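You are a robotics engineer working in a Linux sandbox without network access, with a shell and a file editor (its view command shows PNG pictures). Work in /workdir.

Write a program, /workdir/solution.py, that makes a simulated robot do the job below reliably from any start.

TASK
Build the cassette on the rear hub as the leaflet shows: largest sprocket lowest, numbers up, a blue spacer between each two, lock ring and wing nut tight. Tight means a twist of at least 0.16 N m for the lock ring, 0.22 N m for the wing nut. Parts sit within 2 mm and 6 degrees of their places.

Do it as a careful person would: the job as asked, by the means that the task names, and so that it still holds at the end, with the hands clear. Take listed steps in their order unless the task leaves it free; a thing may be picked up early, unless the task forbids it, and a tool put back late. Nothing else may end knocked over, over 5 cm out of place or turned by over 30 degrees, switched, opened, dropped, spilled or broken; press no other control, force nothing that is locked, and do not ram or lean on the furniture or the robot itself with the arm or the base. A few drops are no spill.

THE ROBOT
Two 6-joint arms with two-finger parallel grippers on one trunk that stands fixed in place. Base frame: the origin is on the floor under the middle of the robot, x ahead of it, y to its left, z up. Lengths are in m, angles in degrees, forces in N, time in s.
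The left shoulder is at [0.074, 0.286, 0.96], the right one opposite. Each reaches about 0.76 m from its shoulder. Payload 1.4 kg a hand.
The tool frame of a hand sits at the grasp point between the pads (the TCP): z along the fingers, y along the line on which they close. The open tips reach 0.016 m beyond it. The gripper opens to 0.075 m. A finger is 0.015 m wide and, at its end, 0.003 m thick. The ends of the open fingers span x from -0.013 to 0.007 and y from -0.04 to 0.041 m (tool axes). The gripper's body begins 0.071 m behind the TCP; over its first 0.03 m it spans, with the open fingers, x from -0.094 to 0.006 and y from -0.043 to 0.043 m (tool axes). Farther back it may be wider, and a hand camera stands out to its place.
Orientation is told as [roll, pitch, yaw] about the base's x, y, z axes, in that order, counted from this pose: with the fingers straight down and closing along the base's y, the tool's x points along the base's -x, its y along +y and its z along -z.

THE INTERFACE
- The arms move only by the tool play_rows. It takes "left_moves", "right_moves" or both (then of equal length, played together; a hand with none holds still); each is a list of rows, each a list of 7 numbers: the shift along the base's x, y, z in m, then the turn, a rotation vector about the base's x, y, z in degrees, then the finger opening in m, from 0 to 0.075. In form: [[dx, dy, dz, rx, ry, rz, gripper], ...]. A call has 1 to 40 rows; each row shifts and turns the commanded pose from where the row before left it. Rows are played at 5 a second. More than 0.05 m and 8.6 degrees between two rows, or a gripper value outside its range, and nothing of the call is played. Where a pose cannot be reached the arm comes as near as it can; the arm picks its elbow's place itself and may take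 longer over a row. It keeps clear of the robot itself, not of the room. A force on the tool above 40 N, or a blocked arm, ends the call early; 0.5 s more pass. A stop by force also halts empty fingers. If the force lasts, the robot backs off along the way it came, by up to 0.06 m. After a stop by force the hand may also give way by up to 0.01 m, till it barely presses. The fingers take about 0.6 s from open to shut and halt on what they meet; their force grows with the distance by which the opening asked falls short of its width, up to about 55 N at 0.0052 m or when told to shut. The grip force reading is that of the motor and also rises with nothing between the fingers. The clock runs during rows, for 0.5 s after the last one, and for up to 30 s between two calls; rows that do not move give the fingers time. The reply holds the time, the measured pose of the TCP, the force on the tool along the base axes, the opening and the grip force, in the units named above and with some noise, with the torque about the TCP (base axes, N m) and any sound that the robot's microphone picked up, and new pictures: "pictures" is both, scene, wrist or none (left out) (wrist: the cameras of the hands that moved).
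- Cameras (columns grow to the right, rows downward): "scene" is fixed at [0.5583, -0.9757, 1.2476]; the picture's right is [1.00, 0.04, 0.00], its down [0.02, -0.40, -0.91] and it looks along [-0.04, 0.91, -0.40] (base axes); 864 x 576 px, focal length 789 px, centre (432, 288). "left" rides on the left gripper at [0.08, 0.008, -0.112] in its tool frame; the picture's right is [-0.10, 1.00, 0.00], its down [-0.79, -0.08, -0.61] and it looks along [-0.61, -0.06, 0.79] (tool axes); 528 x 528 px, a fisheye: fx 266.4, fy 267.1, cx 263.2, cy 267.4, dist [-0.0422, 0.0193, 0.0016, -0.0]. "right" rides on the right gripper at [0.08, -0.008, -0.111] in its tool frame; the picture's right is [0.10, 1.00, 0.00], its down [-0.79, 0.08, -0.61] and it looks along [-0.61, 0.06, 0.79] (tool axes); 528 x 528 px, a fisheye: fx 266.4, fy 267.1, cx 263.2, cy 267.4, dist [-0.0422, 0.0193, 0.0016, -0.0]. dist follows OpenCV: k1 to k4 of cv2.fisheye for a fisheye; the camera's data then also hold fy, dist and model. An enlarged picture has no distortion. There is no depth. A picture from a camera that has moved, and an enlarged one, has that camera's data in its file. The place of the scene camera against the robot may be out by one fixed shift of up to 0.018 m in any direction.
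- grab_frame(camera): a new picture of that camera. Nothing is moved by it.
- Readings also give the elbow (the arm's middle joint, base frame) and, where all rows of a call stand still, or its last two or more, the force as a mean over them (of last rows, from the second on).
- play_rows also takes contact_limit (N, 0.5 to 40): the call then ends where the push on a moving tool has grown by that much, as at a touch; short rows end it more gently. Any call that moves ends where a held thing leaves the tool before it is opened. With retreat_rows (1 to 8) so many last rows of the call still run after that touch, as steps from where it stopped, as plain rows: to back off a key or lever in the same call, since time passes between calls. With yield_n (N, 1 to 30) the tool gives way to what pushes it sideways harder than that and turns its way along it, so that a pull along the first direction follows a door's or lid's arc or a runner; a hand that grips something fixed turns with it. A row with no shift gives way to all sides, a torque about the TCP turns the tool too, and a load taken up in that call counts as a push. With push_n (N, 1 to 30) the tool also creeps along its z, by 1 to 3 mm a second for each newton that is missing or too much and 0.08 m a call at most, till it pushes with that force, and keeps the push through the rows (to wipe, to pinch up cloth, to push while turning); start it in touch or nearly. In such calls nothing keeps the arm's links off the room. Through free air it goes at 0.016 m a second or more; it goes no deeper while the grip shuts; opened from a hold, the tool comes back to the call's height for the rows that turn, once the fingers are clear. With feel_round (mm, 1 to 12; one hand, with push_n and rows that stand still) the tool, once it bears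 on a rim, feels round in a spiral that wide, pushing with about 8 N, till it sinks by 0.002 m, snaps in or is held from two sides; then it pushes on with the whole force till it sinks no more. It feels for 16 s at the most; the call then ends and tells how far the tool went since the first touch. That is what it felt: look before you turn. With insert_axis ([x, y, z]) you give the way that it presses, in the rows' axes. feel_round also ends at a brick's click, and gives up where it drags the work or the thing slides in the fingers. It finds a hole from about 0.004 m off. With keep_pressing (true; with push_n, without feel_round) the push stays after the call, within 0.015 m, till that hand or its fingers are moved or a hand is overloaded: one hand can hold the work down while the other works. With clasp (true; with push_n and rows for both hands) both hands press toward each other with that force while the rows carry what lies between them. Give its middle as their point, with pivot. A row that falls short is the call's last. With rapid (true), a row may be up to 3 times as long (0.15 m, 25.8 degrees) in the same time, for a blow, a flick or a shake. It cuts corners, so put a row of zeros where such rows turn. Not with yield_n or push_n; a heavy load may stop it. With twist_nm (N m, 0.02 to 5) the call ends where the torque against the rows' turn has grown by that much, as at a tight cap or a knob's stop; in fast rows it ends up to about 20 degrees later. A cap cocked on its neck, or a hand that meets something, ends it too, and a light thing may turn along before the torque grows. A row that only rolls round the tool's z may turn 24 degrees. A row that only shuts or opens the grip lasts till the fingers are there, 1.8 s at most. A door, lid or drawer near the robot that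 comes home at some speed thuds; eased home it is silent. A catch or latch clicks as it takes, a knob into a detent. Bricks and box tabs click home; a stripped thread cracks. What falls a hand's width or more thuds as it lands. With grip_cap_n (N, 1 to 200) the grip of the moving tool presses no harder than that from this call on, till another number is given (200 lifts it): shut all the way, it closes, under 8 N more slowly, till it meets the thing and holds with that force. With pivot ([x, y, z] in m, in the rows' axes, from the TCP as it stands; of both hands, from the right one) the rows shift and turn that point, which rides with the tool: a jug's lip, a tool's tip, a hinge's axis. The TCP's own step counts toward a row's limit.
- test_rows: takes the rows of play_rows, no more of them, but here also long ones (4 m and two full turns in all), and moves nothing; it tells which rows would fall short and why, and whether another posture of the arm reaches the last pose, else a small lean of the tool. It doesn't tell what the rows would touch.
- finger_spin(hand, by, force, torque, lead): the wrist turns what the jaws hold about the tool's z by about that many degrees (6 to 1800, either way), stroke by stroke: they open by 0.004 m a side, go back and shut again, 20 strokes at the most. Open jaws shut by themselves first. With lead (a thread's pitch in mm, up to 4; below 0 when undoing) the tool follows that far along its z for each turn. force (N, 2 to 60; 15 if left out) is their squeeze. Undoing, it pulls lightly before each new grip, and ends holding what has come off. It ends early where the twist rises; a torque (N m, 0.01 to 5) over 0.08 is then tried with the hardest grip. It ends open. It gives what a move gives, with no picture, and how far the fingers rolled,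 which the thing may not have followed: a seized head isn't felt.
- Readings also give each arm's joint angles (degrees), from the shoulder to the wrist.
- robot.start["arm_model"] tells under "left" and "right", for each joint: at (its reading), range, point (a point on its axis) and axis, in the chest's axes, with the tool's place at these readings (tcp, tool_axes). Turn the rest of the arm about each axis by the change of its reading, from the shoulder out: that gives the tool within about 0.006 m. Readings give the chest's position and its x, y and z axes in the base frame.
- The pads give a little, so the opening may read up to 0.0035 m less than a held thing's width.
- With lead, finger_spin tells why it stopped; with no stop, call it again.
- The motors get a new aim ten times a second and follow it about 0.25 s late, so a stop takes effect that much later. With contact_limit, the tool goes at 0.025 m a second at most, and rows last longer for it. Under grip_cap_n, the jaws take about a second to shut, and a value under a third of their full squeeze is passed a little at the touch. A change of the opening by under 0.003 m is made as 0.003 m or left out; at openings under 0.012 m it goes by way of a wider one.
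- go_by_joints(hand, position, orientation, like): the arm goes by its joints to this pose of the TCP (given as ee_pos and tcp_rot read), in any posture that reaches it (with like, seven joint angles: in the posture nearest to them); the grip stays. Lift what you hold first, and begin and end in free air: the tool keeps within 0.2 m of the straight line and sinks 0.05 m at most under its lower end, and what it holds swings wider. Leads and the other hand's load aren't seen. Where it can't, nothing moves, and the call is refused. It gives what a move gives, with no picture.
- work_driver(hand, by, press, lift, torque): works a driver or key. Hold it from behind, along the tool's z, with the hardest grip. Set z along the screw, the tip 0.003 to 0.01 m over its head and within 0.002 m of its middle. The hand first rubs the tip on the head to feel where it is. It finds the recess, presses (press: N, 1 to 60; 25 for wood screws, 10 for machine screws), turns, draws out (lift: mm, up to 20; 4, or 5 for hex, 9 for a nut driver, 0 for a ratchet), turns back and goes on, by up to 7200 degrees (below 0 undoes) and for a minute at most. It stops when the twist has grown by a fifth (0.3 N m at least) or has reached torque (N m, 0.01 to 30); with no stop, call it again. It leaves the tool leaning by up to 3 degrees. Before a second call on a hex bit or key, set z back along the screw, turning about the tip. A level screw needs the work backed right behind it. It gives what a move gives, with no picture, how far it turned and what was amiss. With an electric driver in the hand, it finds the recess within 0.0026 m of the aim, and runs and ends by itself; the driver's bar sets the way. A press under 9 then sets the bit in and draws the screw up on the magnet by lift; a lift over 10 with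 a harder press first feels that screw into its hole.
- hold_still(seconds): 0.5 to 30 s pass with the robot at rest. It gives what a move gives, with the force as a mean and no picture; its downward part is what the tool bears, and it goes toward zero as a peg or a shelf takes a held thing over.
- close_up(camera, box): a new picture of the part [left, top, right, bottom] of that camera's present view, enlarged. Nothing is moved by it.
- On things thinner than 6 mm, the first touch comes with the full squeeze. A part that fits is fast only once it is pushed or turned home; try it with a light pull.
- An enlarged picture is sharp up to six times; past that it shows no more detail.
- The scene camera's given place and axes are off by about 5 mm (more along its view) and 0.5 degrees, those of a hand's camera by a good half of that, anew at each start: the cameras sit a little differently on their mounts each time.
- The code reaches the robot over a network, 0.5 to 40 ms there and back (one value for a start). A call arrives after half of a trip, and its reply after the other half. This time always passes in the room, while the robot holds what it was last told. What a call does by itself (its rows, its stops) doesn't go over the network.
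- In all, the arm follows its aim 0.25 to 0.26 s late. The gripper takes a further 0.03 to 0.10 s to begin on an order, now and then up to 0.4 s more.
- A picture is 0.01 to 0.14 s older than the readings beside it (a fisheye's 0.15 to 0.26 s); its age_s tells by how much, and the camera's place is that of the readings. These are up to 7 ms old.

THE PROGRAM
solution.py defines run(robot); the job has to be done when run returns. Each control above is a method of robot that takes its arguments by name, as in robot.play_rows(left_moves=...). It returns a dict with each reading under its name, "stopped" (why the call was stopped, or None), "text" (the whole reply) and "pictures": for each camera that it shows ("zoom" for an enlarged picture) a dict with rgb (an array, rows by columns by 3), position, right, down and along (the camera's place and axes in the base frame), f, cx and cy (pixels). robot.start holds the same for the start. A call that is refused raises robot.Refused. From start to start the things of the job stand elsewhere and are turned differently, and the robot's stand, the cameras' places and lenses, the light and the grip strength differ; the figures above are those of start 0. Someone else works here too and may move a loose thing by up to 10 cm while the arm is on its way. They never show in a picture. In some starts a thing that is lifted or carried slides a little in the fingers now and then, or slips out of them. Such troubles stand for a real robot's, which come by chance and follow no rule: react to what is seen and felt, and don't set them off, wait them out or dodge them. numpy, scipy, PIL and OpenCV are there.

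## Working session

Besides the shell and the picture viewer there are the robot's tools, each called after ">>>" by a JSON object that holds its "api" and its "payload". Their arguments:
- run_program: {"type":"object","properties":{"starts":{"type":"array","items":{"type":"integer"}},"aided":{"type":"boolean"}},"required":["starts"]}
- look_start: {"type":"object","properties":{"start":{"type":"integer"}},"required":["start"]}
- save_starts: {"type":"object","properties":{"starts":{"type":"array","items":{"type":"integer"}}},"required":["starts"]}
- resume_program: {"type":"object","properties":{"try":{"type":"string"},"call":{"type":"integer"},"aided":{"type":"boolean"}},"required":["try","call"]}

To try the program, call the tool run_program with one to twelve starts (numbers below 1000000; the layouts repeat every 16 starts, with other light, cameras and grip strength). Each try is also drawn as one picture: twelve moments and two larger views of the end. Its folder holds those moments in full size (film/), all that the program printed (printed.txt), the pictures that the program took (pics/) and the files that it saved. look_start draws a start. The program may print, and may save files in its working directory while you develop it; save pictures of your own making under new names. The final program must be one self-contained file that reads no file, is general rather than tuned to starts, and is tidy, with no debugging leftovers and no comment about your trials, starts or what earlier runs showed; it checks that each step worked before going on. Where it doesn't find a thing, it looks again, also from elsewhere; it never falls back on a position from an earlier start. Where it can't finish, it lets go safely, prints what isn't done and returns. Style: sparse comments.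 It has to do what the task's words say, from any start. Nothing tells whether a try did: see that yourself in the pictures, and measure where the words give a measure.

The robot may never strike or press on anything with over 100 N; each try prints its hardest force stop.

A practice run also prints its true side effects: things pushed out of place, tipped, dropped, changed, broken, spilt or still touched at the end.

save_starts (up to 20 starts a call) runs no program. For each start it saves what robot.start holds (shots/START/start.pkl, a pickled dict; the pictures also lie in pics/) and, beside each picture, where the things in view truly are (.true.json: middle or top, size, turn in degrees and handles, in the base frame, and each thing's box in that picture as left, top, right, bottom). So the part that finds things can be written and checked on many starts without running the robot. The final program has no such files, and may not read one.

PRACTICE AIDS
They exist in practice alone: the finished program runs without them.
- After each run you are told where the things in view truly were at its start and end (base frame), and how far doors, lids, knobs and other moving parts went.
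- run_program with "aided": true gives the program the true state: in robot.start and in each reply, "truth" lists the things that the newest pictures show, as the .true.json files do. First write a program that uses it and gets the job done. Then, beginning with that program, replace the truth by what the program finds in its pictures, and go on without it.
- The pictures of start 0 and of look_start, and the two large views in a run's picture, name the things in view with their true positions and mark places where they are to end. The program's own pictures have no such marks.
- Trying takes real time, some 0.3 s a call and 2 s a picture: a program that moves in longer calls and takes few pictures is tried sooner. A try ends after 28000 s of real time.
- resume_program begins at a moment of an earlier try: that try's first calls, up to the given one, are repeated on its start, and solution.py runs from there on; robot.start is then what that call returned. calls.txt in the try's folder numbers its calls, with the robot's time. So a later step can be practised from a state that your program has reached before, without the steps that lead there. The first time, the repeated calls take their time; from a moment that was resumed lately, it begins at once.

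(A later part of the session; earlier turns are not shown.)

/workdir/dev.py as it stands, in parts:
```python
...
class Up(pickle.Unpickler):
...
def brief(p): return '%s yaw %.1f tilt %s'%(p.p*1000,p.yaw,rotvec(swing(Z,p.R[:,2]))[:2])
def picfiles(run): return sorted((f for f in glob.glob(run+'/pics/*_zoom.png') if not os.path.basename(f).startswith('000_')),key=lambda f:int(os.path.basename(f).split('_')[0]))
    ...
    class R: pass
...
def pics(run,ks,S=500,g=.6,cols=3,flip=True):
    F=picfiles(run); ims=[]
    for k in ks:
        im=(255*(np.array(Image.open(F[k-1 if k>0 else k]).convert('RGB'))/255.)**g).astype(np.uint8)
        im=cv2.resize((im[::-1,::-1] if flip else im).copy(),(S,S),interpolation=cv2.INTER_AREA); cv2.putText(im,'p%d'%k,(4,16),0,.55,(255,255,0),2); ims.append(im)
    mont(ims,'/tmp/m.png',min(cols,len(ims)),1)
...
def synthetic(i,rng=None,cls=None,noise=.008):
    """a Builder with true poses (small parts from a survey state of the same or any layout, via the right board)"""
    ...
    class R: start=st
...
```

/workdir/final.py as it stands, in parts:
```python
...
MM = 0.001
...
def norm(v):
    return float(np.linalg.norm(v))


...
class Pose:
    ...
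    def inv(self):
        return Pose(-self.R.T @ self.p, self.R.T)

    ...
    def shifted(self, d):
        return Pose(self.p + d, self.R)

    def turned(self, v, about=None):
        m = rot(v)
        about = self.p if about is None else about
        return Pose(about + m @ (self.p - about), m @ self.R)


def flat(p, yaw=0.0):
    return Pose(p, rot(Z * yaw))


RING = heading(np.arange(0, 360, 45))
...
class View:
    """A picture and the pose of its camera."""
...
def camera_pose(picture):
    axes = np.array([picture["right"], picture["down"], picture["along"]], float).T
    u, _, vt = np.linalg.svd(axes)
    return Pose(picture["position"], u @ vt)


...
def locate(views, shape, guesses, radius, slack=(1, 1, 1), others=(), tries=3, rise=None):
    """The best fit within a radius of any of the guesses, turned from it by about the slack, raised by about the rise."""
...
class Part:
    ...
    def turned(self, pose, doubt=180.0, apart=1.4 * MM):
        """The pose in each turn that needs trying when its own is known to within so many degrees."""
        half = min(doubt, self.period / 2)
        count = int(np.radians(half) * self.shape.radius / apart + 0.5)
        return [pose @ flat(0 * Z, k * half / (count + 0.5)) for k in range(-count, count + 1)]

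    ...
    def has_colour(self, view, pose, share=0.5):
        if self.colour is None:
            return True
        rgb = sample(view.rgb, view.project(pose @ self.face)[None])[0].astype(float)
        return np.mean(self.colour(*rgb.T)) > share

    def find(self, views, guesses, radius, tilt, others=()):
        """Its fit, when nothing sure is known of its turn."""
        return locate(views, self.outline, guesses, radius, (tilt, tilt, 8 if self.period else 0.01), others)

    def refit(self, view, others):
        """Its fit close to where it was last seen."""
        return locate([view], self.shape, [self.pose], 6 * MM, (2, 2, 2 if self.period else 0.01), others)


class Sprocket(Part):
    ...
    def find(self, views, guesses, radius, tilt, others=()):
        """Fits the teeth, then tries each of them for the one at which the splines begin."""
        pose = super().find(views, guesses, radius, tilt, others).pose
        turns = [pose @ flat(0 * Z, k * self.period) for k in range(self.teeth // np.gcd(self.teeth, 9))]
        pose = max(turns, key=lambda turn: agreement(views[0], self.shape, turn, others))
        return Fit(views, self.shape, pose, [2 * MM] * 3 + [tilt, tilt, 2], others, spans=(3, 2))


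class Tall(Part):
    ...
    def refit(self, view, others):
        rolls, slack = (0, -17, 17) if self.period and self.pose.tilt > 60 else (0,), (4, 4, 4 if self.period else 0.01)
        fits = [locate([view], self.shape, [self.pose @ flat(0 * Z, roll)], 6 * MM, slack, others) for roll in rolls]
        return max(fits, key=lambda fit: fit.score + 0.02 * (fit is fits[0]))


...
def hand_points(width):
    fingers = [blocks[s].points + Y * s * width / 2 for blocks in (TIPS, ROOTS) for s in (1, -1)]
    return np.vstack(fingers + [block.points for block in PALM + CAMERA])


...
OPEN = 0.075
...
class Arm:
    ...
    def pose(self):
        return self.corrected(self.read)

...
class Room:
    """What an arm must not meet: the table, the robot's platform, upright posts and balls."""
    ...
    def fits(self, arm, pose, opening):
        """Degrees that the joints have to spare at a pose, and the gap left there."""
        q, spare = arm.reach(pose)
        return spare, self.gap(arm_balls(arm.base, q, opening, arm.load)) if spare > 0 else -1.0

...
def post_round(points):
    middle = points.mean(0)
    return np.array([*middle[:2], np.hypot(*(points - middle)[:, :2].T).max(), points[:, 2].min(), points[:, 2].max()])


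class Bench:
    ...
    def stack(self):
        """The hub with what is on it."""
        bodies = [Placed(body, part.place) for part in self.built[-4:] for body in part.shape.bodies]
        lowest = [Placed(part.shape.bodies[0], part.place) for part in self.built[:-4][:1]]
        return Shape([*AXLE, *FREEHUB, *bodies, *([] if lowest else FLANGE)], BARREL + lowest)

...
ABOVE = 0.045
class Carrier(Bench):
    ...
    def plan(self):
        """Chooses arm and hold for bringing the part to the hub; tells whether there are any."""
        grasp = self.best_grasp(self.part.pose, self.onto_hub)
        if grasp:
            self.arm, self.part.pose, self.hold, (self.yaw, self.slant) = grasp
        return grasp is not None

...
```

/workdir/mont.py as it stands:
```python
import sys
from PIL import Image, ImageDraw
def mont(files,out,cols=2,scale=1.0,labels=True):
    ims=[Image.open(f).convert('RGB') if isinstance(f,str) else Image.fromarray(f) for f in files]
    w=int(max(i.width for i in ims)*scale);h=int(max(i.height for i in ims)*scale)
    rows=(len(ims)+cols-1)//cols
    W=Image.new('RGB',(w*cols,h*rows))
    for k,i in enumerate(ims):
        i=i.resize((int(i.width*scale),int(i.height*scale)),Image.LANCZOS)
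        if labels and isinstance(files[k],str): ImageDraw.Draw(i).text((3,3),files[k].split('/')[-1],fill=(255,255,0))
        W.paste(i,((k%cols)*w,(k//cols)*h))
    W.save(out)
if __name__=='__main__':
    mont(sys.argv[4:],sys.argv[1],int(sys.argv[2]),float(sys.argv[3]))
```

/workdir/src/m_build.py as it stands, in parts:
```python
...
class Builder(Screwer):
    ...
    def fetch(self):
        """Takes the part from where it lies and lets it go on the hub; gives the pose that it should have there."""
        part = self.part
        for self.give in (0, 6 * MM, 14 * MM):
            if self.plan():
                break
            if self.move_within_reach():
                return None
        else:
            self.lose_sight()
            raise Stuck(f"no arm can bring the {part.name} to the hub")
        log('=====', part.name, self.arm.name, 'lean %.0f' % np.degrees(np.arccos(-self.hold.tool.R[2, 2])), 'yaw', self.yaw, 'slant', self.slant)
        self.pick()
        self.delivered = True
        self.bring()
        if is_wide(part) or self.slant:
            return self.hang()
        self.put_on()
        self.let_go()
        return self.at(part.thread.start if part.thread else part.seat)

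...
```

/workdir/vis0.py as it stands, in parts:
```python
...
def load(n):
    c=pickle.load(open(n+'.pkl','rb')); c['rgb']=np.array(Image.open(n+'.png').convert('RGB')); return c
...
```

View /tmp/m.png

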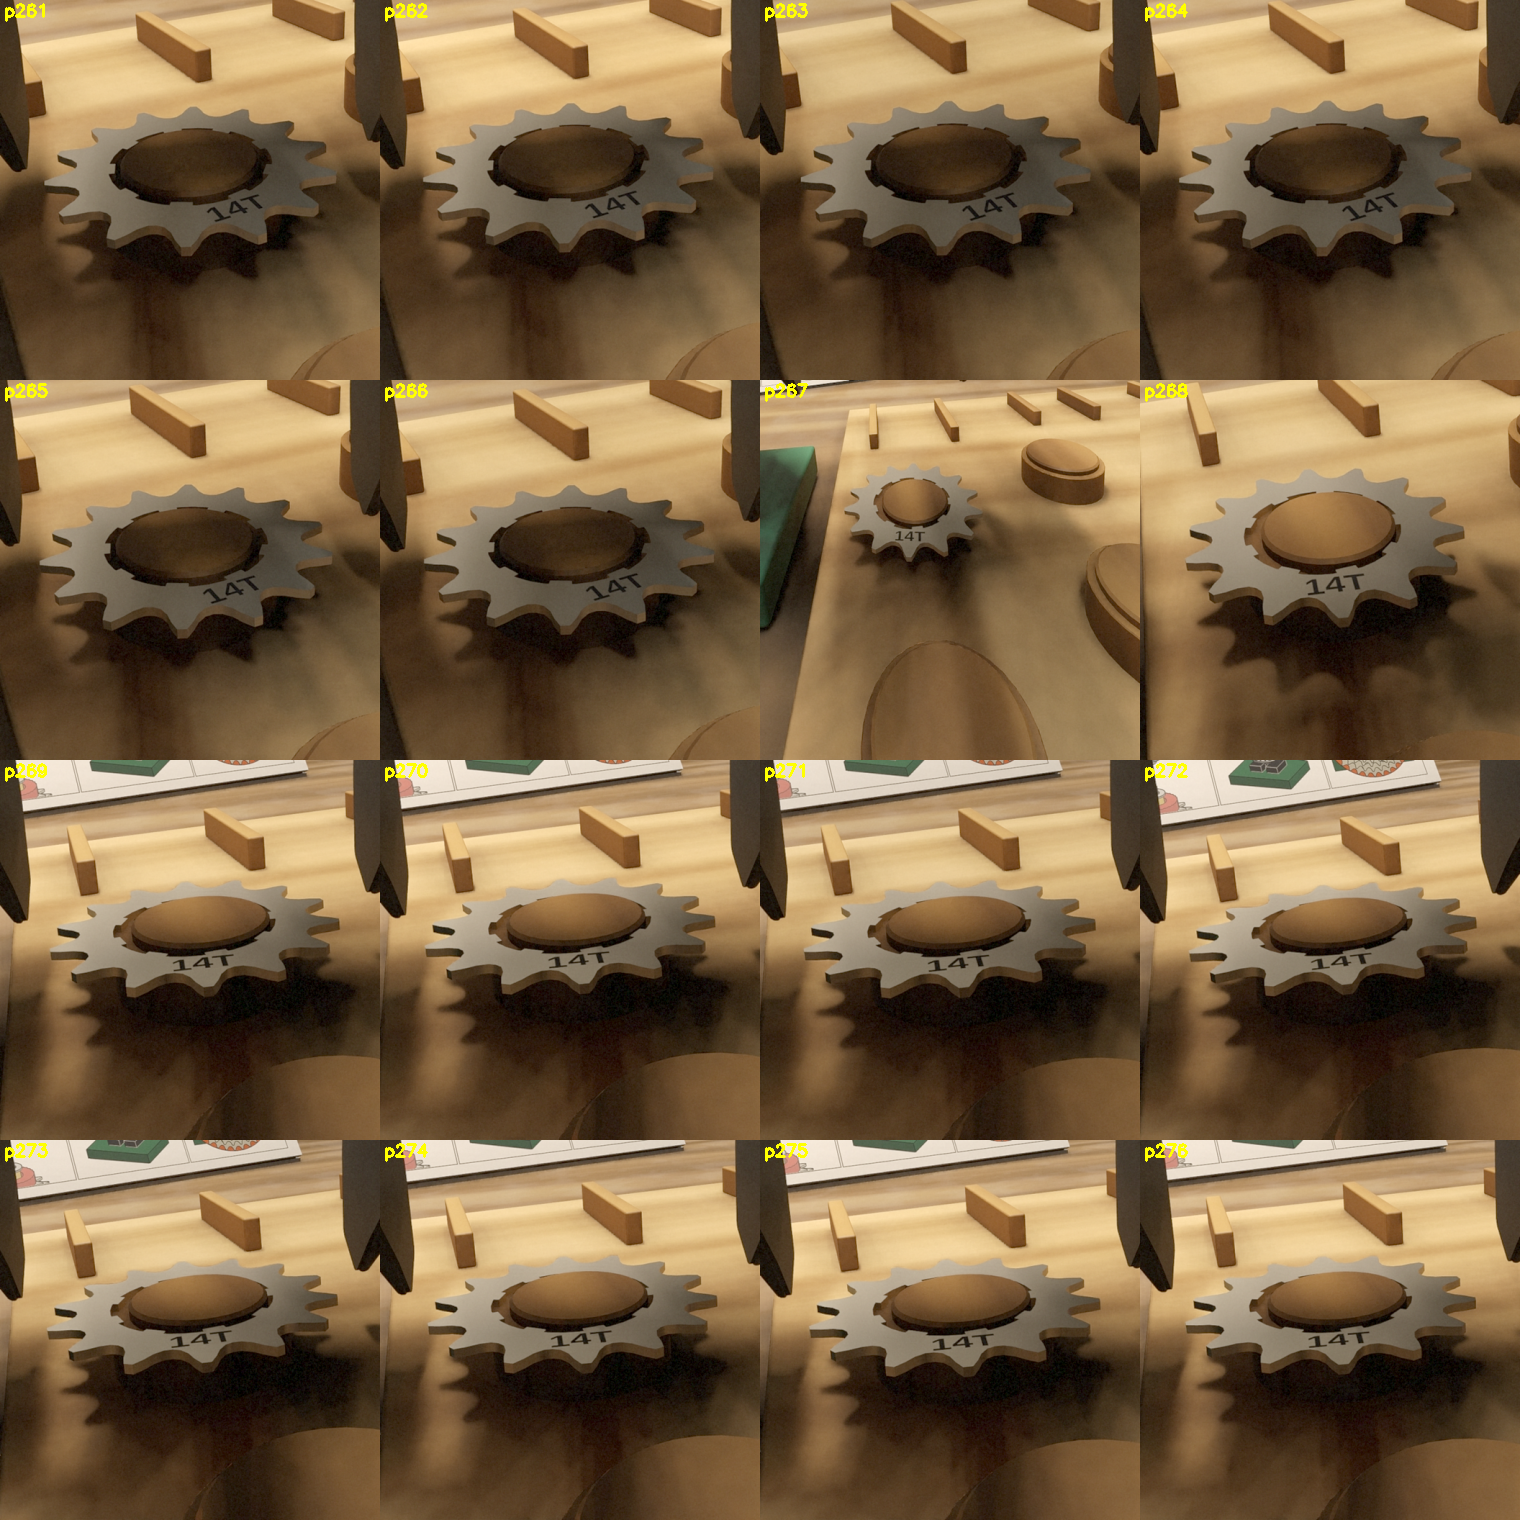

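```bash
cd /workdir; grep -n "def synthetic" -A28 dev.py; cat > /tmp/f.py <<'E'
from dev import *
run='runs/052_start525'; F=picfiles(run)
c=json.load(open(run+'/pics/000_left.json')); print(c)
run='runs/052_start513'; F=picfiles(run)
for k in range(len(F)-40,len(F)):
    c=json.load(open(F[k][:-3]+'json'))
    print(k+1,os.path.basename(F[k]),[round(v,4) for v in c['position']],np.round(c['along'],2))
pics(run,range(len(F)-35,len(F)+1),S=280,cols=6)
E
timeout 100 python3 - < /tmp/f.py
```

```text
122:def synthetic(i,rng=None,cls=None,noise=.008):
123-    """a Builder with true poses (small parts from a survey state of the same or any layout, via the right board)"""
124-    st=pickle.load(open(f'/workdir/shots/{i}/start.pkl','rb'))
125-    class R: start=st
126-    b=(cls or Builder)(R); T=truth(i); j=lambda: rng.normal(size=3)*[noise,noise,noise/3] if rng else 0
127-    hub=[t for t in T if 'hub' in t['name']][0]; b.hub=flat(np.array([*hub['centre'][:2],.89])+j(),hub['yaw'])
128-    words={32:'thirty-two',28:'twenty-eight',24:'twenty-four',21:'twenty-one',18:'eighteen',16:'sixteen',14:'fourteen'}
129-    sp=[t for t in T if t['name']=='spacer']; d=j()
130-    for p in b.parts[:15]:
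131-        c=[t for t in T if (words.get(getattr(p,'teeth',0),'guard') in t['name'])] if p.name!='spacer' else sp[-1:]
132-        if p.name=='spacer': sp=sp[:-1]
133-        if c: p.pose=flat(np.array([*c[0]['centre'][:2],c[0]['foot_top_z'][0]])+d+(b.hub.p[2]-.89)*Z,c[0]['yaw'])
134-    ref=offline('/workdir/runs/017_start4',Builder); A=np.array([ref.parts[k].pose.p for k in (7,9,11,13)]); B=np.array([b.parts[k].pose.p for k in (7,9,11,13)])
135-    yaw=azimuth(B[1]-B[0])-azimuth(A[1]-A[0]); M=flat(B.mean(0),yaw)@Pose(-A.mean(0))
136-    for k in range(15,20): q=M@ref.parts[k].pose; b.parts[k].pose=flat(q.p,q.yaw)
137-    return b
138-def last_text(): return ''
{'position': [0.1741, 0.1029, 1.1321], 'right': [0.1001, 0.9948, 0.015], 'down': [0.7931, -0.0889, 0.6026], 'along': [0.6009, -0.0483, -0.7979], 'f': 266.4, 'cx': 263.2, 'cy': 267.4, 'fy': 267.1, 'dist': [-0.0422, 0.0193, 0.0016, -0.0], 'model': 'fisheye', 'age_s': 0.219}
253 1089_zoom.png [0.4216, -0.0329, 0.9463] [0.75 0.66 0.08]
254 1096_zoom.png [0.419, -0.0309, 0.9204] [0.75 0.66 0.06]
255 1105_zoom.png [0.3986, 0.2022, 1.0609] [ 0.6  -0.75 -0.28]
256 1110_zoom.png [0.3783, -0.1159, 0.852] [0.95 0.32 0.07]
257 1113_zoom.png [0.373, -0.1195, 0.8206] [0.93 0.36 0.06]
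258 1119_zoom.png [0.3711, -0.118, 0.8064] [0.93 0.37 0.04]
259 1122_zoom.png [0.3715, -0.1187, 0.8052] [0.93 0.37 0.05]
260 1126_zoom.png [0.371, -0.1193, 0.805] [0.93 0.36 0.04]
261 1133_zoom.png [0.3711, -0.12, 0.7982] [0.93 0.36 0.04]
262 1138_zoom.png [0.3681, -0.1232, 0.8378] [0.93 0.36 0.02]
263 1143_zoom.png [0.3986, 0.0122, 0.9779] [0.93 0.36 0.05]
264 1146_zoom.png [0.3983, 0.0143, 0.9478] [0.93 0.36 0.05]
265 1153_zoom.png [0.3938, 0.0131, 0.9234] [0.93 0.36 0.04]
266 1162_zoom.png [0.3952, 0.2033, 1.0612] [ 0.6  -0.75 -0.29]
267 1167_zoom.png [0.3179, -0.2908, 0.8533] [1.   0.03 0.06]
268 1170_zoom.png [0.3134, -0.2905, 0.822] [1.   0.03 0.06]
269 1175_zoom.png [0.3117, -0.2894, 0.8068] [1.   0.03 0.05]
270 1182_zoom.png [0.3119, -0.2899, 0.7994] [1.   0.03 0.05]
271 1188_zoom.png [0.3089, -0.2908, 0.8422] [1.   0.03 0.03]
272 1193_zoom.png [0.419, -0.0344, 0.9783] [0.75 0.65 0.06]
273 1197_zoom.png [0.4192, -0.0324, 0.9441] [0.75 0.65 0.06]
274 1204_zoom.png [0.419, -0.0305, 0.928] [0.75 0.66 0.06]
275 1210_zoom.png [0.4227, -0.0331, 0.9292] [0.75 0.66 0.03]
276 1220_zoom.png [0.3947, 0.2034, 1.0599] [ 0.6  -0.75 -0.29]
277 1222_zoom.png [0.3947, 0.2034, 1.0599] [ 0.6  -0.75 -0.29]
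278 1223_zoom.png [0.3947, 0.2034, 1.0599] [ 0.6  -0.75 -0.29]
279 1224_zoom.png [0.3947, 0.2034, 1.0599] [ 0.6  -0.75 -0.29]
280 1228_zoom.png [0.3889, 0.0235, 0.964] [1.   0.08 0.01]
281 1232_zoom.png [0.3888, 0.025, 0.9348] [1.   0.08 0.  ]
282 1238_zoom.png [0.3891, 0.028, 0.9186] [ 1.    0.09 -0.01]
283 1244_zoom.png [0.388, 0.0279, 0.9151] [ 1.    0.09 -0.01]
284 1252_zoom.png [0.3989, 0.202, 1.0551] [ 0.58 -0.76 -0.29]
285 1258_zoom.png [0.4313, -0.0603, 0.9571] [0.6  0.76 0.24]
286 1266_zoom.png [0.3969, 0.2052, 1.0582] [ 0.59 -0.75 -0.29]
287 1268_zoom.png [0.3969, 0.2052, 1.0582] [ 0.59 -0.75 -0.29]
288 1269_zoom.png [0.3969, 0.2052, 1.0582] [ 0.59 -0.75 -0.29]
289 1272_zoom.png [0.3969, 0.2052, 1.0582] [ 0.59 -0.75 -0.29]
290 1275_zoom.png [0.3969, 0.2052, 1.0582] [ 0.59 -0.75 -0.29]
291 1278_zoom.png [0.3969, 0.2052, 1.0582] [ 0.59 -0.75 -0.29]
292 1280_zoom.png [0.3969, 0.2052, 1.0582] [ 0.59 -0.75 -0.29]
```

View /tmp/m.png

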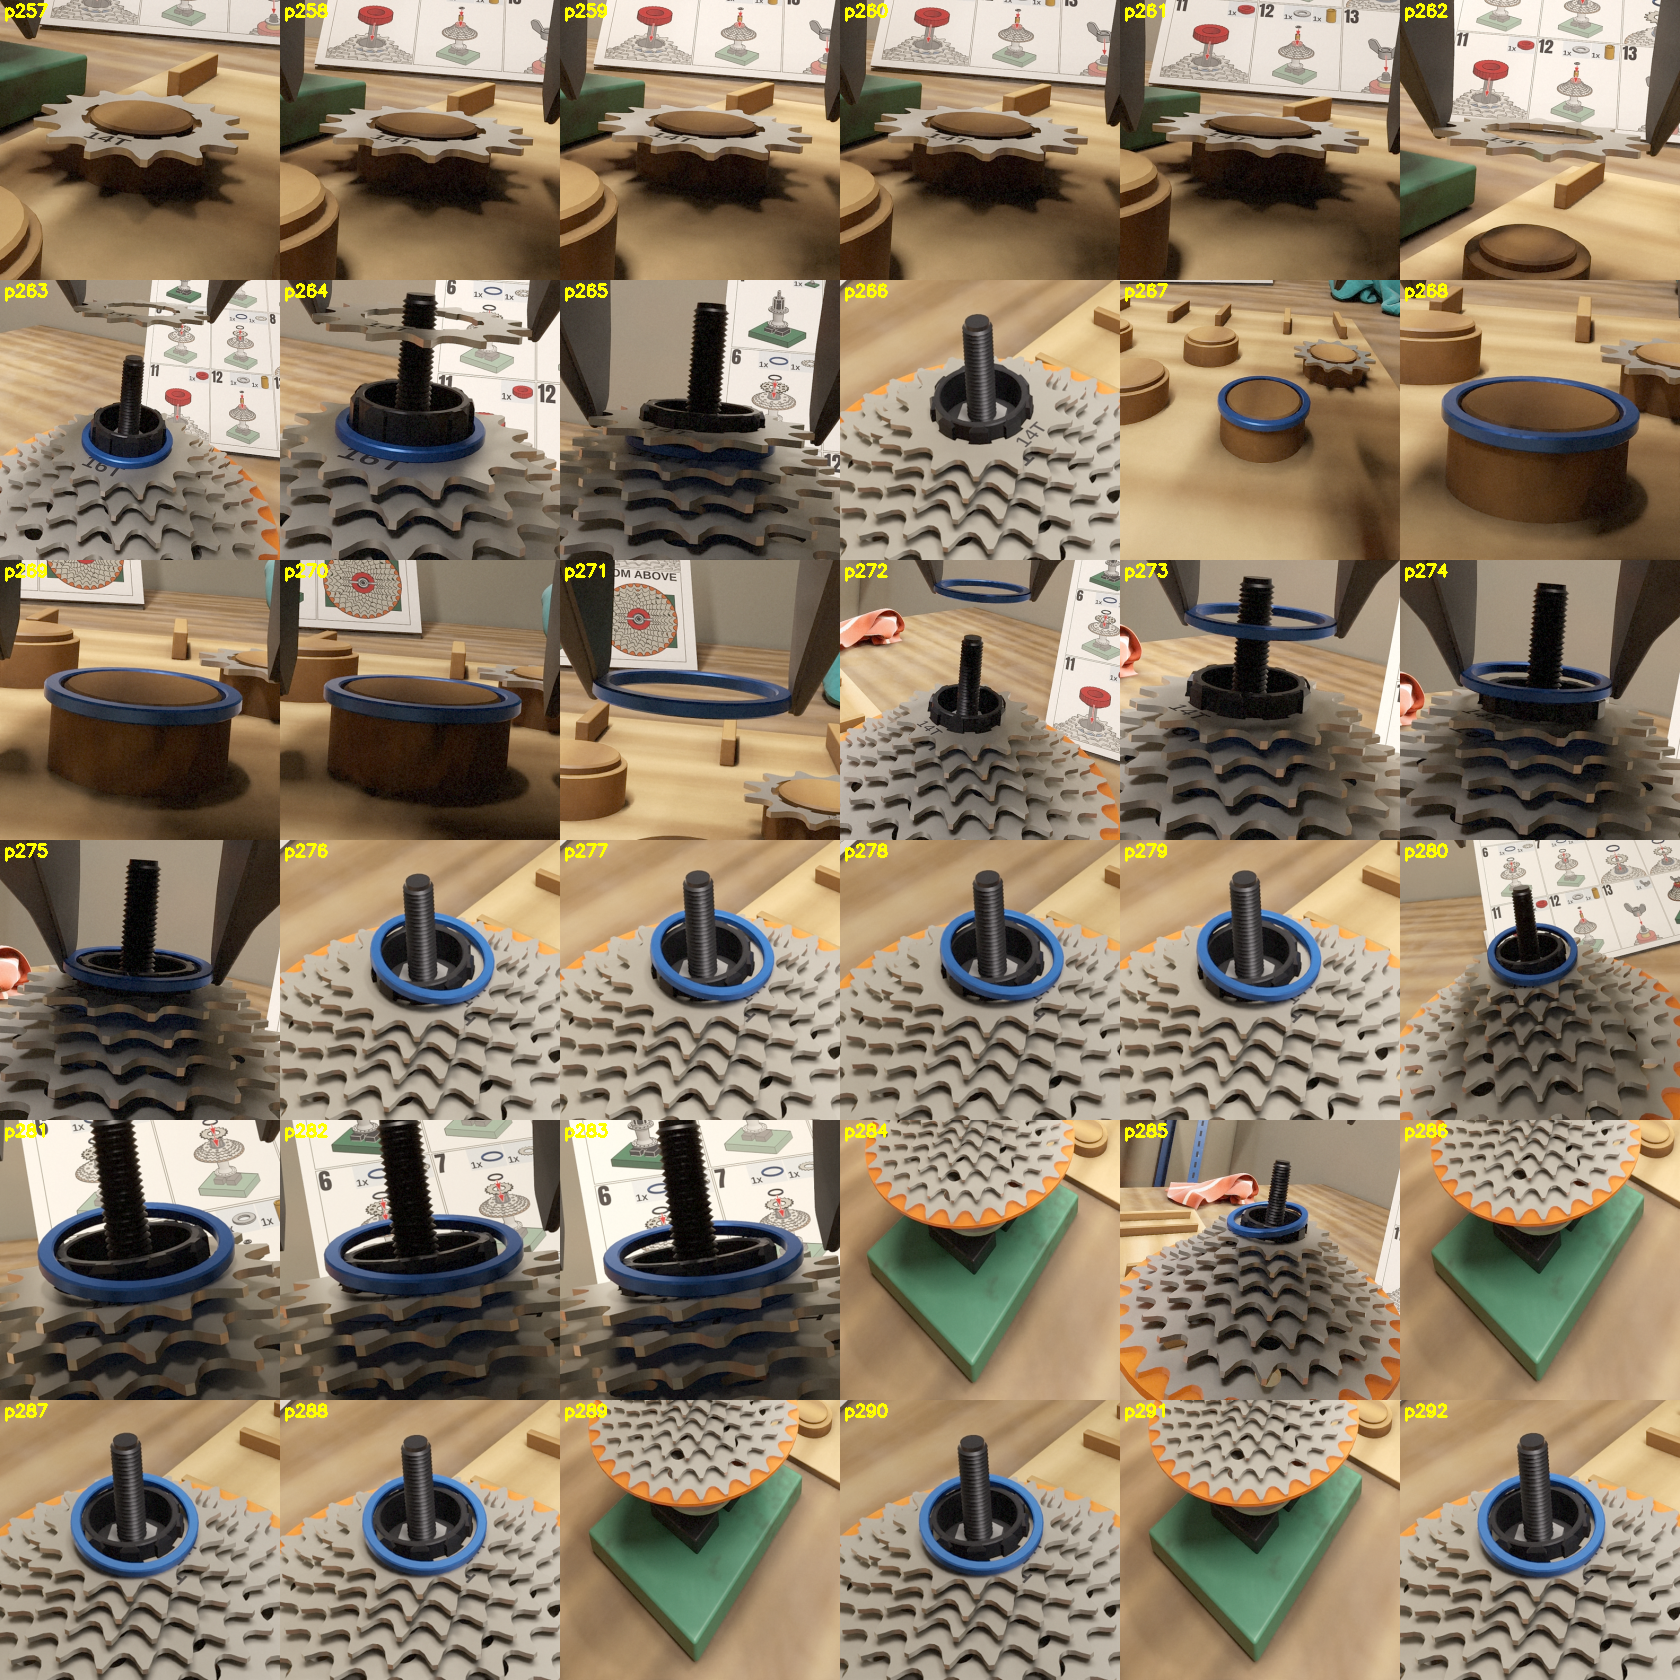

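```bash
cd /workdir; cat > /tmp/f.py <<'E'
from dev import *
b=synthetic(13); L=b.arms['left']
run='runs/052_start525'; F=picfiles(run)
g=b.parts[0]; post=post_round(b.hub@flat(g.seat*Z)@g.hull); room=Room(0,[post],[])
P=b.parts[13]
def view(run,k):
    f=picfiles(run)[k-1]; c=json.load(open(f[:-3]+'json')); c['rgb']=np.array(Image.open(f).convert('RGB')); return View(c,camera_pose(c))
for k in (256,257,258,262,266,267,268,269,273,276):
    v=view(run,k); fit=P.find([v],P.turned(P.pose,15),.016,4)
    tcp=v.pose@L.given_mount.inv
    true=flat(P.pose.p+(0 if k<267 else np.array([.002,.007,0])),fit.pose.yaw)@fit.pose.inv@tcp
    def gap(t):
        pts=t@hand_points(OPEN); d=np.maximum(np.hypot(*(pts[:,:2]-post[:2]).T)-post[2],np.maximum(post[3]-pts[:,2],pts[:,2]-post[4])); return '%.1f at %s'%(d.min()*1000,hand_points(OPEN)[d.argmin()]*1000)
    print(k,'%.2f'%fit.score,brief(fit.pose),'lean %.0f'%np.degrees(np.arccos(-tcp.R[2,2])),'gap read',gap(tcp),'true',gap(true))
run='runs/052_start513'; b=synthetic(1); P=b.parts[14]
for p in b.parts[:14]: p.place=flat(p.seat*Z,0); b.built.append(p)
for k in (274,275,276,280,281,282,283,285,287):
    v=view(run,k); h=locate([v],b.stack(),[b.hub],.016,(3,3,3),tries=5)
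    gs=[h.pose@flat(-2*MM*Z).turned(t*a) for t in (0,9) for a in RING]
    f=locate([v],P.shape,gs,.007,(4,4,.01),[(b.stack(),h.pose)],tries=5); P.pose=f.pose; f2=P.refit(v,[])
    print(k,'hub %.2f part %.2f without stack %.2f'%(h.score,f.score,f2.score),brief(h.pose.inv@f.pose),P.has_colour(v,f.pose))
E
timeout 200 python3 - < /tmp/f.py
```

```text
256 0.85 [470.96 -64.34 756.46] yaw -90.8 tilt [2.16 2.31] lean 30 gap read 0.8 at [ -6.73  52.22 -35.16] true 3.2 at [  5.46  52.96 -32.25]
257 0.82 [472.43 -64.17 756.22] yaw -90.6 tilt [2.32 2.23] lean 31 gap read -0.7 at [  6.   62.5 -66. ] true 1.0 at [  6.   62.5 -66. ]
258 0.83 [473.61 -64.61 756.33] yaw -90.6 tilt [2.31 2.26] lean 29 gap read -0.1 at [-37.04  54.43 -66.  ] true 2.8 at [-25.25  56.64 -66.  ]
262 0.83 [474.98 -63.74 756.57] yaw -90.5 tilt [2.45 2.16] lean 29 gap read -0.2 at [-37.04  54.43 -66.  ] true 3.1 at [-25.25  56.64 -66.  ]
266 0.82 [475.51 -62.67 756.02] yaw -90.3 tilt [2.6  2.14] lean 29 gap read 0.4 at [-37.04  54.43 -66.  ] true 3.3 at [-25.25  56.64 -66.  ]
267 0.83 [473.42 -56.19 755.35] yaw -99.9 tilt [2.83 2.52] lean 40 gap read -0.3 at [-11.1   48.68 -24.55] true -0.7 at [-24.08  41.95  -7.77]
268 0.83 [475.09 -56.37 753.5 ] yaw -99.8 tilt [2.84 2.31] lean 41 gap read -0.9 at [  2.02  59.29 -56.36] true -0.8 at [  5.83  59.49 -55.34]
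269 0.80 [476.08 -58.13 753.73] yaw -99.9 tilt [2.8  2.35] lean 38 gap read -0.4 at [-37.04  54.43 -66.  ] true 2.6 at [-25.25  56.64 -66.  ]
273 0.80 [476.02 -58.1  753.86] yaw -99.8 tilt [2.72 2.37] lean 39 gap read -0.0 at [-37.04  54.43 -66.  ] true 2.7 at [-37.04  54.43 -66.  ]
276 0.81 [476.19 -57.59 754.07] yaw -99.7 tilt [2.78 2.33] lean 38 gap read -0.5 at [-37.04  54.43 -66.  ] true 2.8 at [-25.25  56.64 -66.  ]
274 hub 0.22 part 0.27 without stack 0.25 [-1.37 -9.16  3.92] yaw -0.0 tilt [-8.95  0.11] False
275 hub 0.22 part 0.26 without stack 0.27 [0.97 5.84 2.83] yaw -0.0 tilt [-5.19 -4.95] False
276 hub 0.17 part 0.43 without stack 0.46 [-0.07  8.17 -0.16] yaw -0.1 tilt [12.21 -0.88] True
280 hub 0.52 part 0.89 without stack 0.82 [ 1.89 -2.65 -2.02] yaw 0.5 tilt [10.15  5.82] True
281 hub 0.21 part 0.47 without stack 0.80 [ 1.47  2.92 -3.99] yaw -0.3 tilt [9.34 4.52] True
282 hub 0.40 part 0.58 without stack 0.52 [ 1.67 -1.   -2.66] yaw -0.2 tilt [9.02 5.51] True
283 hub 0.31 part 0.54 without stack 0.52 [ 0.51  2.7  -3.01] yaw -0.2 tilt [8.94 5.35] True
285 hub 0.20 part 0.32 without stack 0.34 [3.87 0.87 4.07] yaw -0.2 tilt [-10.71   2.24] False
287 hub 0.17 part 0.52 without stack 0.49 [-0.93  7.94 -0.42] yaw 0.0 tilt [ 8.24 -7.71] True
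```

```bash
cd /workdir; cat > /tmp/g.py <<'E'
from dev import *
import sys
for i in range(16):
    b=synthetic(i); out=[]
    for k,p in enumerate(b.parts):
        b.part=p; b.tried=[]
        if k and norm((p.pose.p-b.hub.p)[:2])<.2 and b.plan():
            room=Room(0,[post_round(b.hub@q.place@q.hull) for q in b.built],[])
            t=p.pose@b.hold.tool
            g=min(room.fits(b.arm,t.shifted(h*Z),b.hold.opening)[1] for h in np.linspace(0,ABOVE,6))
            if g<.025: out.append('%s %s%.0f gap %.0f'%(p.name[:3],b.arm.name[0],np.degrees(np.arccos(-t.R[2,2])),g*1000))
        b.stands.append(np.array([*p.pose.p[:2],p.radius,0,p.pose.p[2]])); p.place=flat(p.seat*Z); b.built.append(p)
    print(i,out,flush=True)
E
timeout 500 python3 - < /tmp/g.py
```

```text
0 ['21- r44 gap 12', '14- r44 gap 24']
1 ['21- r48 gap 15', '14- l40 gap 5']
2 ['21- l32 gap 14', '14- l16 gap 1']
3 ['spa l20 gap 24', '14- l20 gap 1']
4 ['21- l28 gap 14', '14- l16 gap 0', 'was l16 gap 23']
5 ['21- l28 gap 16', '14- l16 gap 1', 'was l16 gap 23']
6 ['14- l36 gap -1']
7 ['spa l16 gap 13', '14- l16 gap 5', 'was l16 gap 17']
8 ['21- l28 gap -0', '14- l16 gap 2']
9 ['21- r44 gap 16', '14- l24 gap -1']
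10 ['21- r48 gap 13', '14- l40 gap 12']
11 ['21- r44 gap 14', '14- l24 gap -1']
12 ['21- r48 gap 14', '14- l40 gap 5']
13 ['21- r40 gap 15', '14- l40 gap 11']
14 ['21- r48 gap 17', '14- l40 gap 5']
15 ['21- l32 gap 14', '14- l16 gap 1']
```

```bash
cd /workdir; diff -rq src old/src_052; echo "low close scores:"; grep -h -A1 -E "close 0\.([0-4]|5[0-2])" runs/04[79]_*/log.txt runs/051_*/log.txt | grep -v '^--' | cut -c1-110 | head -50; for r in runs/051_* runs/049_*; do awk '/CK .* p14/{f=1} /CK .* p15/{f=0} f' $r/log.txt | grep -E "=====|held|  at |SEAT" | awk '/=====/{h=$5$7} /held/{c=$0} / at /{a=$0} /SEAT/{sub(/.*corner/,"",c); sub(/.* at /,"",a); sub(/yaw [-0-9.]* /,"",a); print h,"corner",c,"at",a}'; done
```

```text
low close scores:
[p243 1249.5s] close 0.21 [-4.46 -9.99  4.9 ] yaw 0.0 tilt [-0.68 -0.89]
[p243 1249.5s] TROUBLE the spacer has moved
[p307 1836.2s] close 0.41 [-6.87  1.52 -2.82] yaw -0.0 tilt [-0.68  0.17]
[p307 1836.2s] TROUBLE the sleeve has moved
[p309 1845.2s] close 0.46 [ 0.5 -9.3  2. ] yaw 0.0 tilt [-5.19 -2.9 ]
[p309 1845.2s] TROUBLE the sleeve has moved
[p298 1294.3s] close 0.51 [-1.24  1.36 -4.96] yaw 0.4 tilt [1.16 0.7 ]
[p298 1297.2s]       settle 0 [ 1.01 -1.65 -0.65 -0.61 -0.23 -0.31]
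[p299 1299.9s] close 0.29 [-5.05  2.24 -6.89] yaw -0.3 tilt [-1.4  -0.51]
[p299 1299.9s] TROUBLE the 16-tooth sprocket has moved
[p301 1314.6s] close 0.52 [ 1.43  1.54 -7.32] yaw 0.1 tilt [0.05 0.45]
[p301 1315.8s] STRAYED [  19.71   22.69  -10.4   -35.98  -11.84 -139.66] clock: 1315.8
[p303 1341.8s] close 0.36 [-1.    2.96  1.34] yaw -0.2 tilt [-0.6  -0.37]
[p303 1341.8s] TROUBLE the 16-tooth sprocket has moved
[p305 1352.1s] close 0.50 [-13.4    4.77  -8.15] yaw -0.7 tilt [ 1.22 -1.92]
[p305 1352.1s] TROUBLE the 16-tooth sprocket has moved
[p311 1404.5s] close 0.50 [ 1.43 -2.26 -2.19] yaw -1.0 tilt [0.22 1.19]
[p311 1404.5s] TROUBLE the 16-tooth sprocket has moved
[p313 1418.5s] close 0.11 [-3.77 -0.17 -2.69] yaw -0.6 tilt [ 1.07 -1.45]
[p313 1418.5s] TROUBLE the 16-tooth sprocket has moved
[p251 1277.6s] close 0.52 [-3.38 -3.43 -0.44] yaw -0.0 tilt [0.63 0.69]
[p251 1280.5s]   sank True [ 0.52  4.04  0.08 -0.13 -1.29  0.11]
[p107 298.3s] close 0.46 [ 1.28  1.19 -0.45] yaw -0.0 tilt [-0.    0.28]
[p107 298.3s] TROUBLE the spacer has moved
[p256 1203.5s] close 0.47 [-0.35 -2.76  0.22] yaw 0.0 tilt [-0.25  0.1 ]
[p256 1203.5s] TROUBLE the spacer has moved
[p262 1237.4s] close 0.18 [-1.42  4.62  0.13] yaw -0.0 tilt [2.34 0.42]
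[p262 1237.4s] TROUBLE the spacer has moved
[p273 1294.8s] close 0.04 [ 3.28  6.68 -4.71] yaw -0.2 tilt [ 0.2  -0.14]
[p273 1294.8s] TROUBLE the lock ring has moved
[p100 272.6s] close 0.52 [ 0.03 -0.43 -0.6 ] yaw 0.0 tilt [0.1  0.36]
[p100 275.4s]       settle 0 [-3.65  1.77 -2.12  0.23  0.43 -0.01]
[p101 280.0s] close 0.51 [ 0.41  0.15 -0.3 ] yaw 0.0 tilt [-0.04  0.04]
[p101 283.1s]   sank True [-0.67 -0.54  0.16 -0.23 -0.12 -0.06]
right44 corner  [-4.4   0.02 -3.87] at [-0.26  0.1  -1.54] tilt [1.25 0.64] [-1.4 -0.9  1.3]
right48 corner  [-1.56 -0.73 -4.4 ] at [-0.69 -0.03 -1.29] tilt [ 0.71 -0.02] [-1.1 -1.2  2.1]
left20 corner  [-3.03  1.79 -3.26] at [ 0.03  0.5  -1.86] tilt [ 0.47 -0.43] [-0.9 -0.1  0.9]
left16 corner  [-3.2   1.79 -2.31] at [-0.41  0.54 -3.51] tilt [ 0.42 -0.63] [ 1.7 -1.3  4.7]
left36 corner  [-0.49 -0.26 -1.79] at [ 0.12 -0.16 -3.44] tilt [0.37 0.25] [-2.5  0.5  1.7]
left16 corner  [-2.24  2.08 -2.39] at [ 0.1   0.57 -3.22] tilt [-0.   -0.42] [ 1.9 -1.3  3.5]
left24 corner  [-1.07  1.18 -3.95] at [-0.08  0.15 -1.7 ] tilt [ 0.24 -0.26] [0.3 0.1 1.9]
right48 corner  [ 4.27 -0.03 -3.03] at [ 2.49 -3.71 -2.8 ] tilt [0.92 0.45] [-2.4 -2.   3. ]
right48 corner  [-1.13  0.03 -1.26] at [-0.55  0.71 -4.06] tilt [ 1.32 -0.04] [-1.7 -0.6  1.9]
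right48 corner  [-1.44 -0.57 -2.48] at [-1.04  1.46 -3.12] tilt [ 0.69 -0.  ] [ 0.  -0.6  0.9]
right40 corner  [-1.49 -0.24 -3.5 ] at [-0.05 -0.17 -1.89] tilt [0.7  0.12] [-1.3 -3.1  2.1]
left28 corner  [-1.85  0.79 -5.6 ] at [-1.07  0.4   0.14] tilt [ 0.6  -0.48] [ 0.4 -0.6  3.6]
right44 corner  [-2.97  1.08 -2.68] at [-0.85  1.06 -2.98] tilt [ 1.69 -0.11] [0.7 1.8 2.1]
right48 corner  [-1.25 -0.72 -2.76] at [-0.7   1.17 -2.93] tilt [0.9  0.73] [ 0.2 -0.6  2. ]
right48 corner  [-1.25 -0.72 -2.76] at [-0.7   1.17 -2.93] tilt [0.9  0.73] [ 0.2 -0.6  2. ]
right48 corner  [-1.25 -0.72 -2.76] at [-0.7   1.17 -2.93] tilt [0.9  0.73] [ 0.2 -0.6  2. ]
left24 corner  [-1.9   0.95 -3.28] at [-0.2  -0.02 -1.83] tilt [ 0.37 -0.69] [ 2.1 -1.   3.4]
left48 corner  [-1.6   1.72 -2.65] at [ 0.16  0.75 -2.79] tilt [ 2.16 -0.68] [-0.3 -0.4  1.8]
left16 corner  [-4.12  2.82 -1.91] at [ 0.31  0.95 -3.41] tilt [ 0.16 -0.85] [-1.4  0.4  1.8]
left32 corner  [-0.21  0.15 -2.88] at [ 0.17  0.19 -2.55] tilt [ 1.19 -0.5 ] [-0.9  0.3  2.6]
left24 corner  [-2.16  2.76 -4.17] at [-0.01  0.81 -1.14] tilt [ 0.33 -0.51] [-1.2 -0.1  1.5]
right48 corner  [-2.61 -0.85 -0.44] at [-1.77  1.94 -5.06] tilt [2.54 1.46] [-1.7 -0.9  0.7]
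left24 corner  [-1.46  0.44 -1.33] at [-0.07  0.14 -3.46] tilt [ 0.22 -0.65] [-1.4  1.3  2.5]
right48 corner  [-2.17 -0.39 -2.91] at [-0.38  0.34 -2.95] tilt [ 0.31 -0.06] [-0.1 -0.4  3.5]
right48 corner  [-1.4 -0.2 -2.6] at [-0.17  0.14 -2.54] tilt [ 0.56 -0.26] [-2.2 -1.3  0.4]
right48 corner  [-0.58 -0.26 -3.95] at [-0.16  0.09 -1.5 ] tilt [1.28 0.87] [ 0.3 -0.4  3. ]
```

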